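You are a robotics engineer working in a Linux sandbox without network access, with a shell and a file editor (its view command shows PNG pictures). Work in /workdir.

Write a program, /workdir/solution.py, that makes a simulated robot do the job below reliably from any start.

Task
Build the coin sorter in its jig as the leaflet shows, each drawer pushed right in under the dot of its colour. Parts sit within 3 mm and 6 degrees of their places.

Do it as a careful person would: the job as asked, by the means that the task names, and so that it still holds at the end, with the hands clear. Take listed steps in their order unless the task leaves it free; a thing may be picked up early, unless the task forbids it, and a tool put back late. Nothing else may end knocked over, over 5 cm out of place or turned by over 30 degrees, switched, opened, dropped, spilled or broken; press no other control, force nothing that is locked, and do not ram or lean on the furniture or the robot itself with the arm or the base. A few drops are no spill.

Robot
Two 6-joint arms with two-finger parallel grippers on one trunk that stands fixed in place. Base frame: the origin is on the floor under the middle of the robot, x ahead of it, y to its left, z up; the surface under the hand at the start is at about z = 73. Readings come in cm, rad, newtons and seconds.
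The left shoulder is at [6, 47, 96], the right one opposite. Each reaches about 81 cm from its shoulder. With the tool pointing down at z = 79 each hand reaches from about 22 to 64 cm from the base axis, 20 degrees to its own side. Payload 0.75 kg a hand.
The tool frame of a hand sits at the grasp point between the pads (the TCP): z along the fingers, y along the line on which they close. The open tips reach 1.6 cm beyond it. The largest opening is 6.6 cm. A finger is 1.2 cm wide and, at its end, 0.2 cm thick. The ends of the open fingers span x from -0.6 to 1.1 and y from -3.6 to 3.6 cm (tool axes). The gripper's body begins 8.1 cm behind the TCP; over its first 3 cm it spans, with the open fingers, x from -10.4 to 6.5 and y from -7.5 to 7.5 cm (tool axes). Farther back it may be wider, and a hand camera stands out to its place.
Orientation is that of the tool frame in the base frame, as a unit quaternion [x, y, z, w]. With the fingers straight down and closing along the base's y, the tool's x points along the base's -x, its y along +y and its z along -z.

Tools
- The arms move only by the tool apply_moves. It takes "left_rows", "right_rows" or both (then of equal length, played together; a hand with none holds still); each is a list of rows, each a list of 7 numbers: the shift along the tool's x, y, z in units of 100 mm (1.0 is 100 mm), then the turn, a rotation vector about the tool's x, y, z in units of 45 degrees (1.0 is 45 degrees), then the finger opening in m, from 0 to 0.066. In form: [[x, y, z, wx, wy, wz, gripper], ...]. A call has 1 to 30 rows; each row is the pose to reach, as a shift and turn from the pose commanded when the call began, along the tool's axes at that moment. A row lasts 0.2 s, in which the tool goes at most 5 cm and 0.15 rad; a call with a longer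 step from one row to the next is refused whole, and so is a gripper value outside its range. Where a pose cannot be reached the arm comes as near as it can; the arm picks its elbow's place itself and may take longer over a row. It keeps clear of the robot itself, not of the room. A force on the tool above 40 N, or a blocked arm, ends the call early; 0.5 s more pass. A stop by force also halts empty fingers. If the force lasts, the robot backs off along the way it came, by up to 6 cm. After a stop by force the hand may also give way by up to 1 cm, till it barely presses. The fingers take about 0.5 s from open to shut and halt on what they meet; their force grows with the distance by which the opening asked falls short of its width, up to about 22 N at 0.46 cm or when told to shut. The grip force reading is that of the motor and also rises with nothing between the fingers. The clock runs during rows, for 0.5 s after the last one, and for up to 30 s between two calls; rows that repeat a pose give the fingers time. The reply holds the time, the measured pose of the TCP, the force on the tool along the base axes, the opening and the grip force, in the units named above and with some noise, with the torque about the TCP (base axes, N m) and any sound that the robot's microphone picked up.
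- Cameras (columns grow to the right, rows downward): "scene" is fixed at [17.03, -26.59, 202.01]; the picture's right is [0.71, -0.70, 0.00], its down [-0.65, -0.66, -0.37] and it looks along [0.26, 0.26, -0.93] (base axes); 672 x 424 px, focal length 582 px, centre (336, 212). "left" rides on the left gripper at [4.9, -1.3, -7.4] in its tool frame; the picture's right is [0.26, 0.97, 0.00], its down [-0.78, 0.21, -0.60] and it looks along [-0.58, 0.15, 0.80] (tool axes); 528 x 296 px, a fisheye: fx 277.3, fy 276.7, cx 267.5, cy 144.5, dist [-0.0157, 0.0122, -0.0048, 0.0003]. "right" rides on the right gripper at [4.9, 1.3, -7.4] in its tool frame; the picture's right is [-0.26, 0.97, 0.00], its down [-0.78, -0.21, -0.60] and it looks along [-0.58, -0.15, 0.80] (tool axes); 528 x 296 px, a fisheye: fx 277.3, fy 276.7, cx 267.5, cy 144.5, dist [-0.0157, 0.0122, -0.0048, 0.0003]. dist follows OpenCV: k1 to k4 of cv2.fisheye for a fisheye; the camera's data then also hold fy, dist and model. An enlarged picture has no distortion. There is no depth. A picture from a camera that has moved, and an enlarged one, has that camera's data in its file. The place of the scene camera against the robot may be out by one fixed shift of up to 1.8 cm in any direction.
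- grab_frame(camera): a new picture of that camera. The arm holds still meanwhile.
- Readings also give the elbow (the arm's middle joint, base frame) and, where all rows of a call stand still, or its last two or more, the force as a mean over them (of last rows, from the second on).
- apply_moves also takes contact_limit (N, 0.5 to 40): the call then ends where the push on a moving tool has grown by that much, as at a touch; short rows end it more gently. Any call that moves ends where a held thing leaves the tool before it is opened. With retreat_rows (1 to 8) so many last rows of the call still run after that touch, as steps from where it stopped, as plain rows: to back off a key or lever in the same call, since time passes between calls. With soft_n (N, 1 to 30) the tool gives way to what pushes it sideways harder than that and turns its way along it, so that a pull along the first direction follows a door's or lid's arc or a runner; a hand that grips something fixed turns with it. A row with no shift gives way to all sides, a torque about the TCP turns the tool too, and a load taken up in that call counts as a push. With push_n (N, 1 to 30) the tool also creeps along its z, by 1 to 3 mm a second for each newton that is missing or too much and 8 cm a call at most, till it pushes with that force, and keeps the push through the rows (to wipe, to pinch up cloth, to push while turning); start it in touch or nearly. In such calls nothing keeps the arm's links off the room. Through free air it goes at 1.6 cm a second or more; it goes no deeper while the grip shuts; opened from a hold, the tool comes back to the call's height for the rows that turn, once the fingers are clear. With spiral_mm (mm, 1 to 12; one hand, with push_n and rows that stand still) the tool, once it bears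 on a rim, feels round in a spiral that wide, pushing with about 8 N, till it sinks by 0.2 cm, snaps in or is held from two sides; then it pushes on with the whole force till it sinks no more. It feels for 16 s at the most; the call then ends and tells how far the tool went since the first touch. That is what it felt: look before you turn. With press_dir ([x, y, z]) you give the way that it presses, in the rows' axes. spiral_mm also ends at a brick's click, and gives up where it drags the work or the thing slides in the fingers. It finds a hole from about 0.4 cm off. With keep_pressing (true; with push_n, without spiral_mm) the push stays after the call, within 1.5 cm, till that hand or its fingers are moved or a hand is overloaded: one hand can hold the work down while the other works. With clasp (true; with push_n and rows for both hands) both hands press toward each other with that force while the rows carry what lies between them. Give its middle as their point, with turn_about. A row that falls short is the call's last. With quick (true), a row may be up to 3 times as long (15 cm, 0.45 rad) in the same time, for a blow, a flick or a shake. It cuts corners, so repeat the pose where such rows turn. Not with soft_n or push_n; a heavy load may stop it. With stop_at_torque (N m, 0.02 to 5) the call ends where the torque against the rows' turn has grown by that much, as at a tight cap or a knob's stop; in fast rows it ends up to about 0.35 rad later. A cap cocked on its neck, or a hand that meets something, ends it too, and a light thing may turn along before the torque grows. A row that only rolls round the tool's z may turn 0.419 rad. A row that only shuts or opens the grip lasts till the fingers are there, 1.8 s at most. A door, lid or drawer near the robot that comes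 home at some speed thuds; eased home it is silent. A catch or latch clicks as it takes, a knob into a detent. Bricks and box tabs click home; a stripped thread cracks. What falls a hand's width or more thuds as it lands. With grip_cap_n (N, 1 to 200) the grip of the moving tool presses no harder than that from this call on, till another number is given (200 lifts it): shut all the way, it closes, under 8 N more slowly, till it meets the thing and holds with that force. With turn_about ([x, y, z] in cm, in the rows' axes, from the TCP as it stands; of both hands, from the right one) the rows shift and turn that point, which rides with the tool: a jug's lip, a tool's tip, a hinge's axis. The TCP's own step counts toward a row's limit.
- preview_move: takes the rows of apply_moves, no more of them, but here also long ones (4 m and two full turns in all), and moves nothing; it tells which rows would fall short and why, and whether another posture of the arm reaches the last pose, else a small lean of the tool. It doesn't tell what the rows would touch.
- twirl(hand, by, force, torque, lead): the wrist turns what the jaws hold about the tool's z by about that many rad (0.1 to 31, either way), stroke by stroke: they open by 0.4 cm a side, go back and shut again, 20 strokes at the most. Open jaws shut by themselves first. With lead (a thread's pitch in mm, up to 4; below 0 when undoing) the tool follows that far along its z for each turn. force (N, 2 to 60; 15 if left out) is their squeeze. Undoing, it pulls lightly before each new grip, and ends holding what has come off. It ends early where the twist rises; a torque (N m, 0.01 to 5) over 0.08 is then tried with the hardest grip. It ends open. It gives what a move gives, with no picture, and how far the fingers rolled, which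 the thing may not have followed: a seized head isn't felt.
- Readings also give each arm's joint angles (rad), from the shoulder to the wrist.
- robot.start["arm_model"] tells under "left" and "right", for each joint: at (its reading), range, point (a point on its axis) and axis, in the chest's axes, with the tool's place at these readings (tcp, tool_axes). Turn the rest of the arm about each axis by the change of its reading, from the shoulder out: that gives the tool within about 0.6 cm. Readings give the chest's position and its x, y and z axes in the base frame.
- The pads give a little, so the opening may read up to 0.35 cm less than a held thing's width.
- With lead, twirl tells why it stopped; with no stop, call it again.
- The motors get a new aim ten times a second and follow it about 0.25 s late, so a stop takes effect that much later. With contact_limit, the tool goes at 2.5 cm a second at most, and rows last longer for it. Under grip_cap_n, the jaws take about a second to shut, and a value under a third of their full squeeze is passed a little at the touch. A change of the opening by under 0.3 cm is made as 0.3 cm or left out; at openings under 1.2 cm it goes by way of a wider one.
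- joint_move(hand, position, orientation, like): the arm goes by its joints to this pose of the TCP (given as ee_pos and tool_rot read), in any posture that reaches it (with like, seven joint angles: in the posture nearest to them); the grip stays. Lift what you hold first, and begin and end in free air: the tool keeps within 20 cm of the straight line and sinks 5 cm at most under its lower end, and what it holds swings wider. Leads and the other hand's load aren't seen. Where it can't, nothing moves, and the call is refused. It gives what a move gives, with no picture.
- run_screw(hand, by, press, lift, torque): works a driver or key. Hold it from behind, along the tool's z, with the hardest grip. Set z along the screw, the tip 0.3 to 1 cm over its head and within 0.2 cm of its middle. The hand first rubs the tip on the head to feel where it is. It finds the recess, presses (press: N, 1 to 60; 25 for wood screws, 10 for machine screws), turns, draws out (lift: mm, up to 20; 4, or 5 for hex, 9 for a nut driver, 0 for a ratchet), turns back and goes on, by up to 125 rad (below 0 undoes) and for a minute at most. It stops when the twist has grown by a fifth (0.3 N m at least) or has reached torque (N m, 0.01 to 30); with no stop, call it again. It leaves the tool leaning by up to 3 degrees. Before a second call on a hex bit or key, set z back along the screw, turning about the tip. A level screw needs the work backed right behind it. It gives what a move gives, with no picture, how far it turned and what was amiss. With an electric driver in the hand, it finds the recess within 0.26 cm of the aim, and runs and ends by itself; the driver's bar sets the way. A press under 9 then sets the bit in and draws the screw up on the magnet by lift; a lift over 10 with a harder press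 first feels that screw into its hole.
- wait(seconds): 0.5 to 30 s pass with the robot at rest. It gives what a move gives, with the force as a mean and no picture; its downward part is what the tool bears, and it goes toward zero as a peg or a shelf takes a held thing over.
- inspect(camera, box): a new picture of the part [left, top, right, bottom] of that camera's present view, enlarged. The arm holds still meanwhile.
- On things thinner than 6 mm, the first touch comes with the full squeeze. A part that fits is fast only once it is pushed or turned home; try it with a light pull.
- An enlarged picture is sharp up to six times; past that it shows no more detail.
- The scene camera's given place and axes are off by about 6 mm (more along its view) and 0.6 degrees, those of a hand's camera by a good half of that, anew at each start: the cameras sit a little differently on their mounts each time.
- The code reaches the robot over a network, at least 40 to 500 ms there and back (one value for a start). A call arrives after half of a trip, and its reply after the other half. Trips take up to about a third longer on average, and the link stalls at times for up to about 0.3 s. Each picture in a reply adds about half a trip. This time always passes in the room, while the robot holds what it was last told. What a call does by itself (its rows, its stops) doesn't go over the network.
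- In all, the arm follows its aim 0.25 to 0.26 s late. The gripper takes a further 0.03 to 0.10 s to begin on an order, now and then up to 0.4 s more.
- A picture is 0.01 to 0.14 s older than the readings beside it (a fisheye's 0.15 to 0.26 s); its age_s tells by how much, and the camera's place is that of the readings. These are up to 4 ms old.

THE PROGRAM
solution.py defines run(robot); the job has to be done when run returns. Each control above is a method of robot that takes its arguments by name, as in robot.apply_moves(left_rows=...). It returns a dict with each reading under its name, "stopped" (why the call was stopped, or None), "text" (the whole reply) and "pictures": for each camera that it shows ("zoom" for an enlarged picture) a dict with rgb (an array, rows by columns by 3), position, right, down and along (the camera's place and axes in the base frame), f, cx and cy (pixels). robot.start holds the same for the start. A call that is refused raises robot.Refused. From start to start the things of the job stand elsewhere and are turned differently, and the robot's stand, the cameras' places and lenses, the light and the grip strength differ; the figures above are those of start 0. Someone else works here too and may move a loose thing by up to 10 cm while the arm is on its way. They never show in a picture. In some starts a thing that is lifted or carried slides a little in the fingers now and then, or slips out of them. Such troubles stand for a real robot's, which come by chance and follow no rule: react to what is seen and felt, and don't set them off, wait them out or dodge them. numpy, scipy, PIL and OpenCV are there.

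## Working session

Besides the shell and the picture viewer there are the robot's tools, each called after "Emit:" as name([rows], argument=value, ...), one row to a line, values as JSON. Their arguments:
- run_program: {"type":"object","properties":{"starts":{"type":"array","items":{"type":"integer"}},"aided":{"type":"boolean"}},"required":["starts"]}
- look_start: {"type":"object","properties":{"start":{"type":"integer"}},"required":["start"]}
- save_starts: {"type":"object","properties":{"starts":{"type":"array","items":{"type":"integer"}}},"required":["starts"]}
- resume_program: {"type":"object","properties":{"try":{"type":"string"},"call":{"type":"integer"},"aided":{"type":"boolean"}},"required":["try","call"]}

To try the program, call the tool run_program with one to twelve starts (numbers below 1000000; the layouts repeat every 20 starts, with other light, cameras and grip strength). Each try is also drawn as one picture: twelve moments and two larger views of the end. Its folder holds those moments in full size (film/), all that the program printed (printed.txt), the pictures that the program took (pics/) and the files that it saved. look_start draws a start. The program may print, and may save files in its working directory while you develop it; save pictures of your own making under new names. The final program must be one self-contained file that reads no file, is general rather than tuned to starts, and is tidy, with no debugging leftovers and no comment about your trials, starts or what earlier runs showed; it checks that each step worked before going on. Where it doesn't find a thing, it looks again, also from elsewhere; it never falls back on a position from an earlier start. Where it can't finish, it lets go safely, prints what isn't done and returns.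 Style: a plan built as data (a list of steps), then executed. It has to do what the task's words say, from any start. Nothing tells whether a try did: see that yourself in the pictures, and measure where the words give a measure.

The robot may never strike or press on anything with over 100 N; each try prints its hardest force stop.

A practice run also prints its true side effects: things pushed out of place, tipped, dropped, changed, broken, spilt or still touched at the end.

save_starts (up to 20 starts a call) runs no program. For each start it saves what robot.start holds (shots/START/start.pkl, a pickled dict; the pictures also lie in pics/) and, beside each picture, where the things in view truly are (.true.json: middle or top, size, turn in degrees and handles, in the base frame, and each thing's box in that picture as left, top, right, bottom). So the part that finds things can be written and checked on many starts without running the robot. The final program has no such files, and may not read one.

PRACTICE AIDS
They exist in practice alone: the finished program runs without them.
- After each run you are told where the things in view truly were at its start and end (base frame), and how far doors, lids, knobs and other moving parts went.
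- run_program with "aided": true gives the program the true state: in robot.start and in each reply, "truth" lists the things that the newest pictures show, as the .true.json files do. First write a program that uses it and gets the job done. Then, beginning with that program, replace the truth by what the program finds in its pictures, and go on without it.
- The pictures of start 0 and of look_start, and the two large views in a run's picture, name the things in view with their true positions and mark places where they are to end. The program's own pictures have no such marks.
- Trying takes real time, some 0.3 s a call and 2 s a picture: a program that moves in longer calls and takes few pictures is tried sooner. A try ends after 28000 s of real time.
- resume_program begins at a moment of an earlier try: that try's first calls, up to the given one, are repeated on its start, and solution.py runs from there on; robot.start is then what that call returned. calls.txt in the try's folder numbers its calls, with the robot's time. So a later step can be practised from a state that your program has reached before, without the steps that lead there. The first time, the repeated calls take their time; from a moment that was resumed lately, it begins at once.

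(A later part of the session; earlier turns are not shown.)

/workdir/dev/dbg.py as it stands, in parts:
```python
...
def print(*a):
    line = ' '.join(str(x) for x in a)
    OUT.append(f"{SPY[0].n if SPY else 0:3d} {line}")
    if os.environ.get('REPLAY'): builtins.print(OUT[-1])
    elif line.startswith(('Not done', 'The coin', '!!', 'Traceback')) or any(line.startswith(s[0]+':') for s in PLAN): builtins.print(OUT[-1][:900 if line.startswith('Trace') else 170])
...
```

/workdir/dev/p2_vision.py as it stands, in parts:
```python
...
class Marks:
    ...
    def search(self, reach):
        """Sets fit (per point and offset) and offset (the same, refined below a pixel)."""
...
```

View /tmp/m.png

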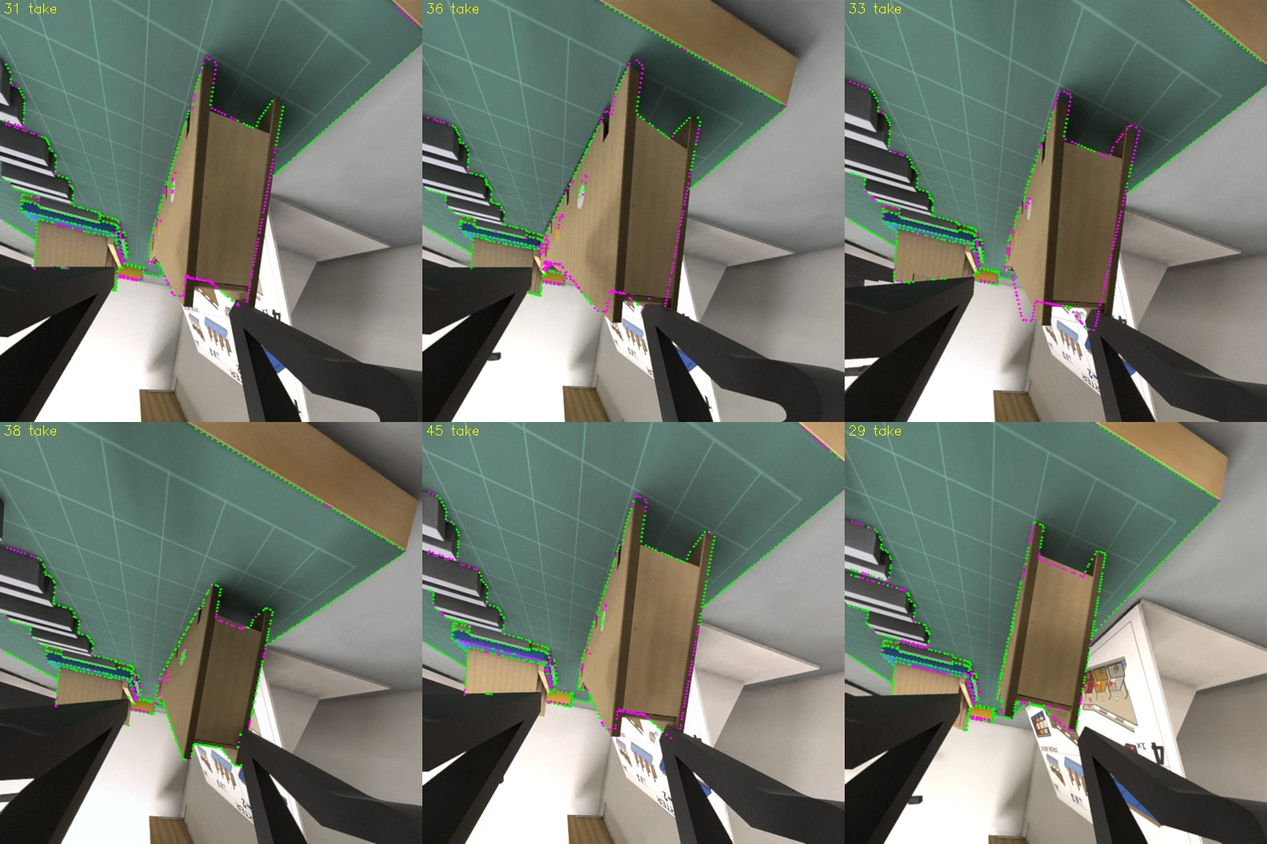

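```bash
cd /workdir/runs; cat > /tmp/slid.py <<'E'
import sys,re,glob,numpy as np
for f in sorted(glob.glob(f'/workdir/runs/{sys.argv[1]}*/debug.txt')):
    step=''
    for l in open(f):
        if 'STEP' in l: step=l.split('STEP')[1].strip()[:22]
        m=re.search(r'held .* (\d+) points, (\d+)% slid \[([^]]*)\] \[([^]]*)\]',l)
        if m:
            a,b=np.fromstring(m[3],sep=' '),np.fromstring(m[4],sep=' ')
            if abs(a).max()>.55 or abs(b).max()>3 or int(m[2])<50: print(f.split('/')[-2],l[:4],step,m[1],m[2]+'%',a,b,l[l.rfind('[v'):].strip())
        if 'RESULT' in l and re.search(r'RESULT (wall \w+|chute|drawer) [1-9]',l) or 'DIP' in l or 'POOR' in l: print(f.split('/')[-2],step,l.strip()[:100])
E
python3 /tmp/slid.py 020; sed -n '/STEP push in the red/,$p' 020_start16/debug.txt | grep -E 'red|front|push ' | cut -c1-170 | head -30; for s in 8 19 17; do echo; grep -E 'front|SURVEY' 020_start$s/debug.txt | cut -c1-130; done
```

```text
020_start11 108  stand wall 3 in its sl 60 39% [-0.45  0.02  0.02] [-2.11  4.22  3.18] 
020_start11 stand wall 3 in its sl 119 RESULT wall left 1 [ 0.09 -0.05  1.16] [-0.56 -1.04 -0.06]
020_start11 stand wall 3 in its sl 132 RESULT wall left 2 [-0.07  0.03  0.02] [-0.43  0.63  0.16]
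020_start11 188  set the chute into the 118 54% [ 0.22 -0.11  0.28] [-2.67 -3.05 -0.55] 
020_start11 193  set the chute into the 282 79% [-0.12  0.02  0.02] [2.41 3.57 0.63] [v45]
020_start14 stand wall 1 in its sl 66 RESULT wall right 1 [-0.03  0.01  0.05] [1.36 0.09 0.09]
020_start16 171  set the chute into the 140 69% [ 0.58 -0.09 -0.19] [-0.46 -1.66  1.39] [v32]
020_start16 176  set the chute into the 288 81% [-0.1   0.05  0.58] [0.4  0.77 0.27] [v34]
020_start16 set the chute into the 201 RESULT chute 1 [ 0.01 -0.04  0.08] [-0.31  0.86  1.17]
020_start17  47  stand wall 1 in its sl 81 90% [-0.15 -0.06 -0.47] [0.01 3.41 0.29] [v10]
020_start17 stand wall 1 in its sl 73 RESULT wall right 1 [-0.03 -0.04  0.03] [ 0.43  0.22 -0.27]
020_start17 stand wall 4 in its sl 163 RESULT wall left 1 [0.05 0.02 0.16] [ 0.23 -2.2  -0.26]
020_start17 set the chute into the 210 RESULT chute 1 [0.01 0.02 0.07] [0.14 0.21 0.57]
020_start18 stand wall 1 in its sl 75 RESULT wall right 1 [0.02 0.06 1.11] [-0.21  0.17  0.36]
020_start18 stand wall 1 in its sl 88 RESULT wall right 2 [-0.04 -0.03  0.06] [0.76 0.38 0.03]
020_start18 stand wall 3 in its sl 154 RESULT wall left 1 [ 0.22 -0.09  1.07] [ 1.11 -0.7  -0.72]
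020_start18 stand wall 3 in its sl 169 RESULT wall left 2 [ 0.04  0.03 -0.01] [-1.5  -0.89 -0.59]
020_start35 stand wall 4 in its sl 188 RESULT wall left 1 [0.03 0.04 0.07] [-0.04 -0.91 -0.2 ]
020_start35 210  set the chute into the 243 75% [ 1.3  -0.01 -0.05] [ 1.2  -1.7   8.68] [v40]
020_start8 114  stand wall 3 in its sl 59 38% [-0.07  0.08 -0.01] [-0.    2.01  0.51] 
020_start8 stand wall 3 in its sl 125 RESULT wall left 1 [-0.05  0.04  0.  ] [-0.31  0.55  0.35]
020_start8 178  set the chute into the 263 71% [ 0.24 -0.03  0.65] [ 1.22 -1.31  2.71] [v36]
206 STEP push in the red drawer
209     red drawer 11 points, 4% -5014 -0.59 [ -7.47 -17.92   0.  ] [-0.46  0.09 -2.8 ]
209 take red drawer right 0 536 points, 66% 202 points, 94% [ 0.04 -0.   -0.05] [0.07 0.04 0.04] [v45]
209 push in the red drawer: the red drawer is no longer where it was
224     red drawer 376 points, 60% 12651 0.79 [ -2.36 -15.71   0.  ] [  0.72   0.2  179.32]
224     red drawer 446 points, 68% 13781 0.84 [ -2.36 -15.71  -0.01] [-0.27  0.44 -0.78]
224     red drawer 437 points, 66% 13706 0.84 [ -2.35 -15.71  -0.01] [-0.27  0.41 -0.78]
224 SURVEY [('red drawer', '[ -2.36 -15.71  -0.01] [-0.27  0.44 -0.78]'), ('yellow drawer', '[  5.44 -21.97   0.04] [-0.13  0.01  0.71]'), ('white drawer', '[ -7.49 -26.5
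227     red drawer 192 points, 80% 7483 0.86 [ -2.32 -15.72  -0.  ] [-0.19  0.49 -0.51]
227 take red drawer right 0 606 points, 77% 218 points, 95% [ 0.02 -0.01 -0.02] [ 0.07 -0.07  0.03] [v50]
241       lowered [-2.58 -0.13  0.03] [-0.58  3.01  0.22] [-4.7 -8.5  2.4]
250 front 505 points, 77% 149 points, 77% [-3.97 -0.06 -0.01] [ 0.33  0.22 -0.29] [v53]
254       push [-3.72  0.06  0.75] [-7.1 -6.7  4.1]
255       push [-3.73  0.11  0.76] [-2.4  0.9 -3. ]
258 front 357 points, 84% 81 points, 59% [ 0.17 -0.13  0.29] [-0.   -0.83 -0.5 ] [v54]
263       push [-3.72  0.11  0.72] [-9.3 -7.9  4.1]
264       push [-3.7   0.16  0.78] [-5.5 -5.1 -1.3]
267 front 361 points, 86% 82 points, 62% [ 0.18 -0.14  0.27] [-0.07 -0.77 -0.59] [v55]
274       push [-3.66  0.05  0.76] [-9.5 -4.9  3.3]
275       push [-3.68  0.15  0.79] [-1.   5.3 -3.5]
278 front 358 points, 85% 81 points, 61% [ 0.17 -0.12  0.29] [-0.22 -0.77 -0.34] [v56]
278 push in the red drawer: the red drawer does not go home
292     red drawer 221 points, 66% 5392 0.68 [-0.68 -5.87  2.04] [-0.23 -0.79  0.18]
292 SURVEY [('red drawer', '[-0.68 -5.87  2.04] [-0.23 -0.79  0.18]'), ('yellow drawer', '[  5.47 -21.98   0.05] [-0.27 -0.03  0.06]'), ('white drawer', '[ -7.49 -26.49  
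295 front 528 points, 78% 138 points, 91% [ 0.16 -0.16  0.23] [-0.25 -1.42 -0.81] [v61]
301       push [-3.78 -0.05  0.73] [-7.  -7.   3.7]
302       push [-3.73  0.02  0.74] [-8.2 -8.3  4.2]
305 front 352 points, 83% 70 points, 57% [ 0.18 -0.12  0.28] [-0.26 -0.86 -0.35] [v62]
311       push [-3.76  0.07  0.78] [-9.  -8.7  3.1]
312       push [-3.76  0.16  0.83] [-3.   1.8 -1.4]

 15 SURVEY [('chute', '[11.01 18.53 -0.03] [ 0.28 -0.11  0.16]'), ('red drawer', '[ -7.52 -17.49   0.02] [-0.39  0.27 -0.02]'), ('
223 front 566 points, 78% 150 points, 77% [-4.02 -0.05 -0.01] [0.49 0.22 0.24] [v46]
235 front 380 points, 77% 86 points, 61% [ 0.17 -0.17  0.14] [ 0.34  0.47 -0.84] [v47]
244 front 380 points, 80% 75 points, 58% [ 0.16 -0.14  0.28] [-0.2  -0.79 -0.39] [v48]
253 front 403 points, 85% 79 points, 59% [ 0.14 -0.13  0.36] [-0.23 -1.36 -0.48] [v49]
268 SURVEY [('red drawer', '[-0.7  -5.81  2.14] [-0.19 -1.2   0.83]'), ('yellow drawer', '[  5.43 -21.96   0.02] [-0.29 -0.06  0.2
271 front 578 points, 78% 133 points, 82% [ 0.14 -0.18  0.21] [-0.25 -1.19 -0.74] [v54]
280 front 394 points, 82% 76 points, 56% [ 0.16 -0.14  0.3 ] [-0.05 -0.98 -0.52] [v55]
291 front 376 points, 82% 77 points, 57% [ 0.14 -0.13  0.37] [-0.22 -1.61 -0.52] [v56]
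300 front 399 points, 84% 74 points, 56% [ 0.14 -0.15  0.28] [ 0.17 -0.57 -0.81] [v57]
314 SURVEY [('red drawer', '[-0.73 -5.78  2.07] [ 0.25 -0.43  1.54]'), ('yellow drawer', '[  5.42 -21.95   0.04] [-0.52 -0.08  0.2
317 front 568 points, 80% 137 points, 83% [ 0.15 -0.18  0.19] [-0.24 -0.98 -0.73] [v62]
329 front 388 points, 81% 79 points, 61% [ 0.19 -0.15  0.26] [-0.33 -0.82 -0.55] [v63]
357 front 517 points, 79% 172 points, 84% [-4.09 -0.15  0.05] [-0.03 -0.18  1.44] [v67]
366 front 505 points, 82% 85 points, 65% [ 0.28 -0.08  0.18] [-0.2  -1.04 -0.5 ] [v68]
395 front 682 points, 83% 93 points, 55% [-3.6  -0.1  -0.07] [-0.02  0.47 -0.59] [v72]
403 front 586 points, 76% 72 points, 58% [ 0.43 -0.01 -0.03] [ 0.43 -0.14  0.34] [v73]

 15 SURVEY [('chute', '[11.03 18.53 -0.01] [ 0.23 -0.08  0.16]'), ('red drawer', '[ -7.52 -17.48   0.02] [-0.62  0.11  0.02]'), ('
203 front 498 points, 74% 143 points, 81% [-4.1  -0.08 -0.  ] [-0.23  0.2   0.67] [v42]
212 front 374 points, 83% 71 points, 55% [-0.1  -0.06  0.01] [-0.   -0.19  0.72] [v43]
220 front 375 points, 82% 78 points, 59% [-0.08  0.02  0.11] [-0.07 -0.41  1.02] [v44]
230 front 368 points, 83% 79 points, 60% [-0.   -0.06  0.34] [ 0.07 -1.67 -0.1 ] [v45]
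245 SURVEY [('red drawer', '[-0.9  -5.77  2.13] [ 0.09 -1.19  0.68]'), ('yellow drawer', '[  5.46 -21.98   0.02] [-0.08 -0.08  0.0
248 front 553 points, 80% 131 points, 82% [-0.1  -0.14  0.24] [-0.36 -1.17 -0.87] [v50]
257 front 368 points, 82% 82 points, 59% [-0.04 -0.09  0.31] [-0.02 -0.93 -0.43] [v51]
268 front 372 points, 84% 87 points, 63% [-0.04 -0.08  0.31] [-0.21 -0.99 -0.27] [v52]
280 front 359 points, 78% 83 points, 59% [-0.01 -0.11  0.29] [ 0.07 -0.49 -1.04] [v53]
294 SURVEY [('red drawer', '[-0.84 -5.78  2.06] [ 0.07 -0.43  0.33]'), ('yellow drawer', '[  5.46 -21.96   0.04] [-0.12 -0.19  0.5
297 front 557 points, 80% 130 points, 83% [-0.02 -0.13  0.25] [-0.27 -1.24 -1.02] [v58]
306 front 351 points, 79% 76 points, 50% [-0.08 -0.06  0.21] [ 0.69  0.78 -0.84] [v59]
315 front 358 points, 79% 79 points, 53% [-0.05 -0.09  0.19] [ 0.4   0.72 -0.97] [v60]
324 front 350 points, 82% 76 points, 52% [-0.06 -0.07  0.38] [-0.13 -0.96 -0.58] [v61]
338 SURVEY [('red drawer', '[-0.8  -5.89  2.12] [-0.2  -1.16 -0.87]'), ('yellow drawer', '[  5.43 -21.95   0.06] [-0.21 -0.25  0.8
341 front 528 points, 80% 136 points, 87% [-0.03 -0.14  0.24] [-0.43 -1.24 -1.25] [v66]
351 front 354 points, 79% 75 points, 51% [-0.13 -0.06  0.25] [-0.59  0.71 -0.29] [v67]
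361 front 359 points, 79% 70 points, 52% [ 0.01 -0.08  0.33] [-0.   -0.91 -0.66] [v68]
369 front 368 points, 78% 67 points, 50% [-0.01 -0.08  0.34] [ 0.06 -0.86 -0.76] [v69]

 15 SURVEY [('chute', '[11.04 18.53  0.01] [ 0.1  -0.11  0.05]'), ('red drawer', '[ -7.52 -17.49   0.01] [-0.26  0.05 -0.03]'), ('
244 front 521 points, 79% 169 points, 82% [-4.07  0.19  0.  ] [0.09 0.18 0.16] [v54]
252 front 405 points, 85% 81 points, 65% [ 0.21 -0.04  0.24] [-0.28 -0.74 -1.53] [v55]
280 front 534 points, 82% 178 points, 84% [-3.8  -0.13  0.05] [0.34 0.14 0.25] [v59]
288 front 472 points, 82% 85 points, 68% [ 0.25 -0.12  0.22] [-0.38 -1.   -0.38] [v60]
316 front 657 points, 75% 114 points, 69% [-3.64  0.01  0.03] [-0.53 -0.15 -1.44] [v64]
324 front 621 points, 80% 84 points, 63% [ 0.39 -0.    0.04] [ 0.37 -0.45  0.22] [v65]
```

```bash
cd /workdir/runs; cat > /tmp/w.py <<'E'
import sys,re,glob
for f in sorted(glob.glob(f'/workdir/runs/{sys.argv[1]}*/debug.txt')):
    L=[l.rstrip() for l in open(f)]
    for i,l in enumerate(L):
        m=re.search(r'RESULT wall (\w+) (\d) \[([^]]*)\]',l)
        if m and (float(m[3].split()[2])>.55 or abs(float(m[3].split()[1]))>=.15):
            j=max(k for k in range(i) if 'hover' in L[k])
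            print('==',f.split('/')[-2],m[1],m[2])
            for x in L[j-1:i+1]:
                if 'wider' in x or 'upright' in x: continue
                x=re.sub(r'held \[.*\)\] \[[^]]*\] \[[^]]*\]','held',x); print(re.sub(r' +',' ',x)[:150])
E
python3 /tmp/w.py 020 | head -120
```

```text
== 020_start11 left 0
 96 held 50 points, 75% slid [-0.05 -0.01 0.02] [ 0.39 0.58 -0. ] at [-1.16 2.85 2.15] [-14.71 0.93 0.09] [v21]
 97 hover [ 0.03 -0.39 1.86] [-16.35 -0.06 0.07] [ 1.8 -2. 1.5]
 98 touch [-0.11 -0.3 1.07] [-16.02 0.02 -0.3 ] [-1.5 4.1 10. ]
 99 swept [-0. -0.07 1.01] [-16.6 -0.43 0.16] [ 2.4 -7. 9.9]
101 down [-0.03 0.22 0.02] [-0.39 0.36 -0.3 ] [-0.3 5. 5.3]
102 held 30 points, 54% slid [ 0.02 -0.12 0.03] [-1.32 -0.14 -0.28] at [-0.95 2.92 0.81] [-1.66 0.41 -0.4 ]
102 RESULT wall left 0 [ 1.25 -0.21 1.71] [ 12.07 -37.66 -7.92]
== 020_start11 left 1
113 hover [ 0.07 -0.4 1.7 ] [-16.04 -0.21 0.05] [ 2.6 -3.2 -2.7]
114 touch [ 0.06 -0.25 1.3 ] [-16.1 -0.08 0.14] [-0.2 -0.1 9.1]
115 swept [ 0.12 -0.12 1.24] [-16.36 -0.32 0.13] [ 2.4 -7.1 13.4]
117 down [0.06 0.05 1.27] [ 0.05 -0.07 -0.35] [-4.1 7.9 12.4]
119 held 77 points, 60% slid [ 0.03 -0.08 -0.08] [-0.72 -0.56 0.04] at [-0.91 2.85 1.86] [-0.56 -1.04 -0.06] [v25] [v26]
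119 RESULT wall left 1 [ 0.09 -0.05 1.16] [-0.56 -1.04 -0.06]
== 020_start14 right 0
 46 held 75 points, 87% slid [-0.25 0.04 0.17] [-0.21 -0.09 -0.13] at [-1.36 -8.54 2.61] [15.72 0.24 0.09] [v11]
 48 hover [0.02 0.43 1.67] [15.99 -0.17 -0.16] [1.3 1.6 2.8]
 49 touch [0.02 0.37 1.29] [16.24 -0.15 0.11] [-4. 0.2 13.5]
 50 swept [0.1 0.06 1.2 ] [16.59 -0.45 -0.07] [-2. 3. 14.]
 52 down [0.06 0.13 1.23] [ 0.12 -0.32 0.54] [-3.4 -4.8 13.1]
 53 held 72 points, 73% slid [ 0.15 0.06 -0.1 ] [1.17 0.04 0.33] at [-0.85 -8.49 1.82] [ 1.37 -0.25 1.02] [v12]
 53 RESULT wall right 0 [0.15 0.21 1.12] [ 1.37 -0.25 1.02]
== 020_start17 right 0
 49 held 72 points, 88% slid [-0.11 0. -0.07] [ 0.06 1.38 -0.01] at [-0.9 -8.45 2.37] [15.85 1.87 0.27] [v11]
 54 hover [-0.04 0.61 1.68] [16.1 -0.13 0.32] [ 3.8 6.5 -5.4]
 55 touch [-0.24 0.3 1.11] [15.99 0.11 0.14] [0.7 1.2 7.1]
 56 swept [-0.22 0.11 1.08] [16.67 -0.23 -0.22] [ 0.8 5.3 10.4]
 58 down [-0.28 0.03 1.07] [-0.01 -0.26 0.57] [-3.8 -6.5 11. ]
 59 held 75 points, 87% slid [-0.04 0.04 0.07] [ 0.31 -0.16 -0.16] at [-1.37 -8.62 1.87] [ 0.18 -0.25 0.09] [v12]
 59 RESULT wall right 0 [-0.37 0.08 1.17] [ 0.18 -0.25 0.09]
== 020_start17 left 0
141 held 54 points, 75% slid [ 0.11 0.06 -0.1 ] [-0.56 0.68 0.32] at [-0.72 8.54 2.53] [-16.62 0.45 0.25] [v30]
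143 hover [-0.03 -0.36 1.73] [-16.3 -0.06 0.17] [-1.2 2.4 2.5]
144 touch [-0.24 -0.2 1.03] [-15.76 0.24 -0.32] [-2.7 3.8 12.5]
145 swept [-0.17 -0.05 0.99] [-16.41 0.02 0.11] [ 0.7 -6.1 11.1]
147 down [ 0.05 -0.15 0.97] [ 0.52 -0.2 -0.59] [-5.5 7.8 16.1]
148 held 41 points, 65% slid [ 0.01 -0.03 0.01] [ 1.02 -0.01 -0.87] at [-1.01 8.61 1.71] [ 1.66 -0.09 -1.37] [v31]
148 RESULT wall left 0 [-0.01 -0.09 1.01] [ 1.66 -0.09 -1.37]
== 020_start18 right 0
 54 held 73 points, 91% slid [ 0.12 0.01 -0.12] [ 0.21 0.74 -0.04] at [-1.07 -8.21 2.15] [15.67 0.99 0.34] [v11]
 56 hover [0. 0.4 1.68] [16.38 -0.06 -0.07] [1. 0.2 0.3]
 57 touch [-0.2 0.25 0.98] [15.99 0.12 -0.15] [0.6 0. 6.5]
 58 swept [-0.09 -0.02 0.93] [16.41 -0.26 -0.2 ] [3. 9.2 8.5]
 60 down [-0.07 -0.29 0.92] [-0.34 0.04 0.31] [-7.4 -7. 10.5]
 61 held 52 points, 78% slid [ 0.11 -0.01 -0.07] [0.05 0.57 0.12] at [-1.03 -8.94 1.56] [-0.37 0.72 0.27] [v12]
 61 RESULT wall right 0 [-0.03 -0.24 0.86] [-0.37 0.72 0.27]
== 020_start18 right 1
 67 held 177 points, 82% slid [-0.44 0.02 0.27] [-0.29 -0.87 -0.4 ] at [-1.31 -8.55 3.25] [15.66 -0.94 -0.93] [v13] [v14]
 69 hover [-0.06 0.35 1.43] [15.97 0.23 0.13] [-4.3 -6.6 2.7]
 70 touch [-0.17 0.41 1.12] [15.8 -0.02 -0.09] [-1. -3.4 8.3]
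 71 swept [0.01 0.18 1.07] [16.32 -0.42 -0.09] [-0.1 6. 11.7]
 73 down [0.03 0.03 1.13] [-0.38 -0.19 0.1 ] [-4.8 -8.2 12.2]
 75 held 144 points, 71% slid [ 0.04 0.03 -0.02] [0.31 0.4 0.14] at [-0.98 -8.64 1.81] [-0.21 0.17 0.36] [v15] [v16]
 75 RESULT wall right 1 [0.02 0.06 1.11] [-0.21 0.17 0.36]
== 020_start18 left 0
130 held 68 points, 76% slid [-0.03 0. 0.1 ] [-0.22 0.23 -0.05] at [-1.14 2.77 2.4 ] [-15.7 0.42 -0.16] [v29]
135 hover [ 0.07 -0.26 1.49] [-15.81 -0.11 0.04] [ 3.6 -5. -4.1]
136 touch [-0.03 -0.39 1.1 ] [-16.29 0.15 -0.33] [-1.7 4.5 9.4]
137 swept [ 0.09 -0.1 1. ] [-16.92 -0.32 0.11] [ 2.3 -8.1 10.8]
139 down [ 0.17 -0.09 1.04] [-0.19 -0.46 -0.31] [-5.7 9.4 11.7]
140 held 73 points, 75% slid [ 0.05 -0.08 -0.01] [-0.56 -0.14 -0.63] at [-0.81 2.82 1.78] [-0.74 -0.67 -0.96] [v30]
140 RESULT wall left 0 [ 0.19 -0.08 1.08] [-0.74 -0.67 -0.96]
== 020_start18 left 1
146 held 139 points, 84% slid [-0.14 0.03 0.1 ] [-0.05 -0.07 0.44] at [-1.18 2.52 2.98] [-15.69 -0.13 0.21] [v31] [v32]
148 hover [-0.06 -0.3 1.53] [-16.11 0.16 0.01] [-5.7 7.3 3.4]
149 touch [ 0.03 -0.27 1.11] [-15.68 -0.32 -0.29] [-5.5 6.6 12.8]
150 swept [ 0.1 -0. 1.05] [-15.96 -0.24 -0.04] [ 0.7 -9.3 6.5]
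152 down [ 0.24 -0.18 1.09] [ 0.48 -0.49 -0.78] [-7.5 8.8 13.8]
154 held 100 points, 65% slid [ 0.03 0. -0.1 ] [ 0.63 -0.12 0.1 ] at [-0.78 2.81 1.77] [ 1.11 -0.7 -0.72] [v33] [v34]
154 RESULT wall left 1 [ 0.22 -0.09 1.07] [ 1.11 -0.7 -0.72]
== 020_start35 left 0
164 held 50 points, 74% slid [ 0.02 0.04 -0.06] [-0.2 0.89 -0.15] at [-0.89 8.63 1.87] [-15.8 1.3 -0.06] [v30]
165 hover [-0.09 -0.39 1.61] [-16.05 0.04 -0.21] [ 3.9 -4.3 -2.9]
166 touch [-0.22 -0.15 1.1 ] [-16.06 0.15 0.07] [ 0.5 -1.5 5.3]
167 swept [-0.07 0.18 1.01] [-16.5 -0.35 0.23] [ 2. -10.8 8.8]
169 down [-0.18 0.14 1.03] [ 0.17 -0.18 -0.4 ] [-6.8 10.5 9.2]
170 held 48 points, 66% slid [-0.2 -0.12 0.06] [-0.34 1.57 -0.25] at [-1.41 8.69 1.79] [-0.09 1.55 -0.57] [v31]
170 RESULT wall left 0 [-0.41 -0.01 1.09] [-0.09 1.55 -0.57]
== 020_start8 left 0
101 held 54 points, 72% slid [-0.06 0.03 0.04] [ 0.33 0.25 -0.18] at [-1.07 2.68 2.24] [-15.64 0.02 -0.57] [v21]
102 hover [-0.01 -0.3 1.74] [-16.22 0.12 0.03] [-3. 5.5 2.2]
103 touch [-0.2 -0.28 1.05] [-15.98 0.26 0.29] [-2.2 4. 8.3]
104 swept [-0.07 -0.07 0.95] [-16.67 -0.34 0.28] [ 1.3 -5.9 9.9]
106 down [0.05 0.16 0.46] [-0.24 0.19 0.25] [1.1 4.7 5.5]
107 down [ 0.04 0.12 -0.06] [-0.25 0.08 0.24] [-0.4 3.9 6.4]
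108 held 30 points, 51% slid [ 0. -0.1 0.08] [-0.99 0.4 -0.23] at [-0.96 2.93 0.75] [-1.18 0.56 -0.01]
108 RESULT wall left 0 [ 0.61 -0.22 1.8 ] [ 9.92 -31.12 -5.64]
```

```bash
cd /workdir/dev; ls -la; cat mk.sh; wc -l p*.py dbg.py; cat p0_head.py p1_shapes.py
```

```text
total 41804
drwxr-xr-x 2 agent agent     4096 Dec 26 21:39 .
drwxr-xr-x 7 agent agent     4096 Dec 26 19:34 ..
-rw-r--r-- 1 agent agent     2378 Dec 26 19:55 G.pkl
-rw-r--r-- 1 agent agent     1092 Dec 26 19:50 arm_dev.py
-rw-r--r-- 1 agent agent     2955 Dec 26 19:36 base0.py
-rw-r--r-- 1 agent agent    10990 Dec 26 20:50 blob.py
-rw-r--r-- 1 agent agent 11972810 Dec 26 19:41 cams.pkl
-rw-r--r-- 1 agent agent     2659 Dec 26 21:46 dbg.py
-rw-r--r-- 1 agent agent      744 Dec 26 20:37 e1.py
-rw-r--r-- 1 agent agent     1781 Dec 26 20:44 e2.py
-rw-r--r-- 1 agent agent     2230 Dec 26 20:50 e3.py
-rw-r--r-- 1 agent agent      701 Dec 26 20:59 e4.py
-rw-r--r-- 1 agent agent     1256 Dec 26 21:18 e5.py
-rw-r--r-- 1 agent agent      534 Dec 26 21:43 e6.py
-rw-r--r-- 1 agent agent      328 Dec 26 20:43 embed.py
-rw-r--r-- 1 agent agent    43328 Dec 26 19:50 fine.npy
-rw-r--r-- 1 agent agent     2642 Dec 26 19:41 gridfit.py
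-rw-r--r-- 1 agent agent 13423651 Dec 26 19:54 hand4.pkl
-rwxr-xr-x 1 agent agent      149 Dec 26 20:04 mk.sh
-rw-r--r-- 1 agent agent     5373 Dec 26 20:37 old_p5.py
-rw-r--r-- 1 agent agent     1191 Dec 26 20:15 p0_head.py
-rw-r--r-- 1 agent agent     6212 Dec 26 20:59 p1_shapes.py
-rw-r--r-- 1 agent agent    17567 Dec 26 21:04 p2_vision.py
-rw-r--r-- 1 agent agent    11130 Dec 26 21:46 p3_arm.py
-rw-r--r-- 1 agent agent    11785 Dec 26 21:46 p4_world.py
-rw-r--r-- 1 agent agent    21153 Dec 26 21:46 p5_steps.py
-rw-r--r-- 1 agent agent     2129 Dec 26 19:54 pfit.py
-rw-r--r-- 1 agent agent      723 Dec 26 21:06 replay.py
-rw-r--r-- 1 agent agent 17103084 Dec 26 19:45 scams.pkl
-rw-r--r-- 1 agent agent     5946 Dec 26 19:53 shapes_dev.py
-rw-r--r-- 1 agent agent     1113 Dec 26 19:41 t1.py
-rw-r--r-- 1 agent agent      859 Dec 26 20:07 t10.py
-rw-r--r-- 1 agent agent     1444 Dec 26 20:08 t11.py
-rw-r--r-- 1 agent agent      785 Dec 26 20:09 t12.py
-rw-r--r-- 1 agent agent      705 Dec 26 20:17 t13.py
-rw-r--r-- 1 agent agent     1057 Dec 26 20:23 t14.py
-rw-r--r-- 1 agent agent     1103 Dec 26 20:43 t15.py
-rw-r--r-- 1 agent agent      906 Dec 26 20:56 t16.py
-rw-r--r-- 1 agent agent     1863 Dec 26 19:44 t2.py
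-rw-r--r-- 1 agent agent     1812 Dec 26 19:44 t3.py
-rw-r--r-- 1 agent agent      928 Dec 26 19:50 t4.py
-rw-r--r-- 1 agent agent     1303 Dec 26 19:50 t5.py
-rw-r--r-- 1 agent agent     1257 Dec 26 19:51 t6.py
-rw-r--r-- 1 agent agent      922 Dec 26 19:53 t7.py
-rw-r--r-- 1 agent agent     2170 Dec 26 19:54 t8.py
-rw-r--r-- 1 agent agent      782 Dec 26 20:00 t9.py
-rw-r--r-- 1 agent agent     1720 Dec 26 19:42 util.py
-rw-r--r-- 1 agent agent     1145 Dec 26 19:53 vdev.py
#!/bin/sh
cd /workdir/dev; cat p0_head.py p1_shapes.py p2_vision.py p3_arm.py p4_world.py "$@" > ../solution.py; cd ..; python3 -c "import solution"
   49 p0_head.py
  145 p1_shapes.py
  350 p2_vision.py
  227 p3_arm.py
  230 p4_world.py
  440 p5_steps.py
   36 pfit.py
   48 dbg.py
 1525 total
"""Builds the cardboard coin sorter: four walls, the chute, three drawers."""
import math

import cv2
import numpy as np
from numpy.linalg import inv, norm
from scipy.spatial import cKDTree
from scipy.spatial.transform import Rotation

X, Y, Z = np.eye(3)
DEG = math.pi / 180


# ---------------------------------------------------------------- poses (4 x 4, cm)

def pose(position=(0, 0, 0), turn=(0, 0, 0)):
    T = np.eye(4)
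    T[:3, :3] = Rotation.from_rotvec(np.asarray(turn, float)).as_matrix()
    T[:3, 3] = position
    return T


def carry(T, points):
    return np.asarray(points, float) @ T[:3, :3].T + T[:3, 3]


def turn_of(T):
    return Rotation.from_matrix(T[:3, :3]).as_rotvec()


def nudged(T, step):
    """T shifted by step[:3] and turned about its own origin by step[3:], in the outer axes."""
    U = pose(T[:3, 3] + step[:3], step[3:])
    U[:3, :3] = U[:3, :3] @ T[:3, :3]
    return U


def gap(goal, T):
    """The step that nudges T onto goal."""
    return np.r_[goal[:3, 3] - T[:3, 3], turn_of(goal @ inv(T))]


def yaw_of(T):
    return math.atan2(T[1, 0] - T[0, 1], T[0, 0] + T[1, 1])


def unit(v):
    return v / (norm(v, axis=-1, keepdims=True) + 1e-12)



# ---------------------------------------------------------------- materials

OTHER, MAT, BLUE, DARKBLUE, SLOT, CARD, FLUTE, WOOD, GREY, RED, YELLOW, WHITE, RAMP, BLACK, SHADE = range(15)
MAT_RGB = (75, 100, 92)
# Ranges of warmth, greenness and log brightness, once the mat has been brought to MAT_RGB.
LOOKS = {
    OTHER: ((-.03, .05), (-.03, .04), (0, 1.5)),
    MAT: ((-.10, -.03), (.10, .19), (-.9, .4)),
    BLUE: ((-.42, -.2), (-.17, -.04), (-.1, 1)),
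    DARKBLUE: ((-.5, -.13), (-.2, 0), (-1.6, -.45)),
    SLOT: ((-.5, .25), (-.25, .1), (-4, -.6)),
    CARD: ((.1, .25), (-.02, .07), (-1.3, .8)),
    FLUTE: ((.05, .25), (-.02, .08), (-1.6, .9)),
    WOOD: ((.07, .25), (-.02, .07), (-.5, 1.2)),
    GREY: ((-.04, .03), (-.04, .03), (-1.2, .8)),
    RED: ((.25, .8), (-.8, -.2), (-2, .6)),
    YELLOW: ((.29, .6), (.03, .25), (-1.2, .8)),
    WHITE: ((-.02, .06), (-.03, .04), (-.6, 1.2)),
    RAMP: ((-.03, .05), (-.03, .03), (.2, 1.3)),
    BLACK: ((-.08, .08), (-.06, .06), (-3, -.75)),
    SHADE: ((.03, .3), (-.05, .08), (-3, 0)),
}
FAMILY = np.arange(len(LOOKS))
FAMILY[[FLUTE, WOOD, SHADE]] = CARD
FAMILY[[WHITE, RAMP, GREY]] = OTHER


# ---------------------------------------------------------------- solids, as lists of (corners, material)

def flat(outline, axis, level):
    return np.insert(np.asarray(outline, float), axis, level, axis=1)


def normal_of(corners):
    return unit(np.cross(corners, np.roll(corners, -1, 0)).sum(0))


def facing(corners, direction):
    return corners if normal_of(corners) @ direction > 0 else corners[::-1]


def loft(rings, face, rim=None):
    if normal_of(rings[0]) @ (rings[-1].mean(0) - rings[0].mean(0)) < 0:
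        rings = [ring[::-1] for ring in rings]
    sides = [(np.array([a[k - 1], a[k], b[k], b[k - 1]]), face if rim is None else rim)
             for a, b in zip(rings, rings[1:]) for k in range(len(a))]
    return [(rings[0][::-1], face), (rings[-1], face)] + sides


def plate(outline, axis, low, high, face, rim=None):
    return loft([flat(outline, axis, low), flat(outline, axis, high)], face, rim)


def decal(outline, axis, level, side, material):
    return [(facing(flat(outline, axis, level + 0.003 * side), side * np.eye(3)[axis]), material)]


def rect(a0, a1, b0, b1):
    return [(a0, b0), (a1, b0), (a1, b1), (a0, b1)]


def block(x0, x1, y0, y1, height, material):
    return plate(rect(x0, x1, y0, y1), 2, 0, height, material)


def circle(a, b, radius, count=16):
    return [(a + radius * math.cos(t), b + radius * math.sin(t)) for t in np.arange(count) * 2 * math.pi / count]


def rounded(a, b, radius):
    return [(sa * (a - radius) + radius * math.cos(t), sb * (b - radius) + radius * math.sin(t))
            for k, (sa, sb) in enumerate(((1, 1), (-1, 1), (-1, -1), (1, -1)))
            for t in (k + np.arange(4) / 3) * math.pi / 2]


# ---------------------------------------------------------------- the kit (x: to the rail, y: to the high end)

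SLOTS = (8.7, 2.9, -2.9, -8.7)
DOTS = {WHITE: (5.8, 0.62), YELLOW: (0.0, 0.71), RED: (-5.8, 0.83)}  # place along the chute, radius
DECK, RAIL, TAB, NOTCH_FLOOR, NOTCH_DEPTH = 1.8, 4.37, 1.1, 6.5, 1.2
TABLE, BOARD = 73.0, 2.0  # the table's height, the board's thickness
JIG_ON_MAT = pose((-1, 0, 0))
GRID = np.array([(x - .02, y, 0, 0, 1, 0) for x in range(-15, 16, 2) for y in np.arange(-30.8, 31, .4)
                 if abs(y % 2 - 1) > .3]
                + [(x, y - .03, 0, 1, 0, 0) for y in range(-31, 32, 2) for x in np.arange(-14.8, 15, .4)
                   if abs(x % 2 - 1) > .3])


def mat_solids():
    return [[(flat(rect(-16, 16, -32, 32), 2, 0), MAT)]]


def plinth_solids():
    outline = rounded(5.5, 10.5, 0.6)
    return ([plate(outline, 2, 0, 0.65, SHADE), plate(outline, 2, 0.65, DECK, BLUE, DARKBLUE),
             plate(rect(RAIL, 5.08, -9.5, 9.5), 2, DECK, 3.0, WOOD)]
            + [decal(rect(-2.53, 2.53, y - 0.28, y + 0.28), 2, DECK, 1, SLOT) for y in SLOTS])


def jig_solids():
    return ([block(5.55 * s, 6.13 * s, -6.3, 6.3, 1.0, GREY) for s in (1, -1)]
            + [block(-3.27, 3.27, 10.57 * s, 11.15 * s, 1.0, GREY) for s in (1, -1)])


def rack_solids():
    return [block(-2.5, 2.5, 0.285 * s, 0.86 * s, 1.4, GREY) for s in (1, -1)]


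def wall_solids():
    half = [(2.3, 0), (2.5, 0.4), (2.5, TAB), (4.3, TAB), (4.3, 7.9), (2.25, 7.9), (2.05, 7.5), (2.05, NOTCH_FLOOR)]
    return [plate(half + [(-x, z) for x, z in half[::-1]], 1, -0.25, 0.25, CARD, FLUTE)]


def chute_top(y):
    return 3.8 + max(y + 4.08, 0) * 0.4


def chute_solids():
    side = [(10.3, 0)] + [(y, chute_top(y)) for y in (10.3, -4.08, -10.3)] + [(-10.3, 0)]
    for y in SLOTS[::-1]:
        notch = [(0.47, 0), (0.29, 0.4), (0.29, NOTCH_DEPTH)]
        side += [(y - a, z) for a, z in notch] + [(y + a, z) for a, z in notch[::-1]]
    solids = [plate(side, 0, x, x + 0.5, CARD, FLUTE) for x in (-2.0, 1.5)]
    solids.append(plate(rect(-1.5, 1.5, 1.4, 3.8), 1, -10.3, -9.8, CARD, FLUTE))
    solids.append(plate(rect(-1.5, 1.5, 1.6, 8.57), 1, 9.8, 10.3, CARD, FLUTE))
    for ends in ((10.0, 7.19), (4.58, 1.54), (-1.31, -4.16)):
        ramp = [(y, chute_top(y) - 0.855) for y in ends] + [(y, chute_top(y) - 1.055) for y in ends[::-1]]
        solids.append(plate(ramp, 0, -1.5, 1.5, RAMP))
    return solids + [decal(circle(y, 2.17, radius), 0, x, s, colour) for colour, (y, radius) in DOTS.items()
                     for x, s in ((-2.0, -1), (-1.5, 1), (1.5, -1), (2.0, 1))]


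def drawer_solids(colour):
    knob = [flat(circle(0, 2.0, radius, 10), 0, -4 - out) for radius, out in ((0.5, 0), (0.71, 0.95), (0.57, 1.3))]
    return ([plate(rect(-4, 4, -2.55, 2.55), 2, 0, 0.3, colour, SHADE), loft(knob, WOOD)]
            + [plate(rect(-4, 3.7, 0.3, 3.6), 1, y, y + 0.3, colour, FLUTE) for y in (-2.55, 2.25)]
            + [plate(rect(-2.25, 2.25, 0.3, 3.6), 0, x, x + 0.3, colour, FLUTE) for x in (-4, 3.7)])


def finger_solids(side):
    sections = ((1.48, -0.1, 0.9, 0, 0.17), (-4, -2.14, 1.92, 0.55, 2.6), (-8, -2.7, 2, 1, 2.6))
    blade = [flat(rect(x0, x1, side * y0, side * y1), 2, z) for z, x0, x1, y0, y1 in sections]
    return [loft(blade, BLACK), plate(circle(1.92, -5.11, 0.85, 12), 1, side * 0.78, side * 2.6, BLACK)]
```

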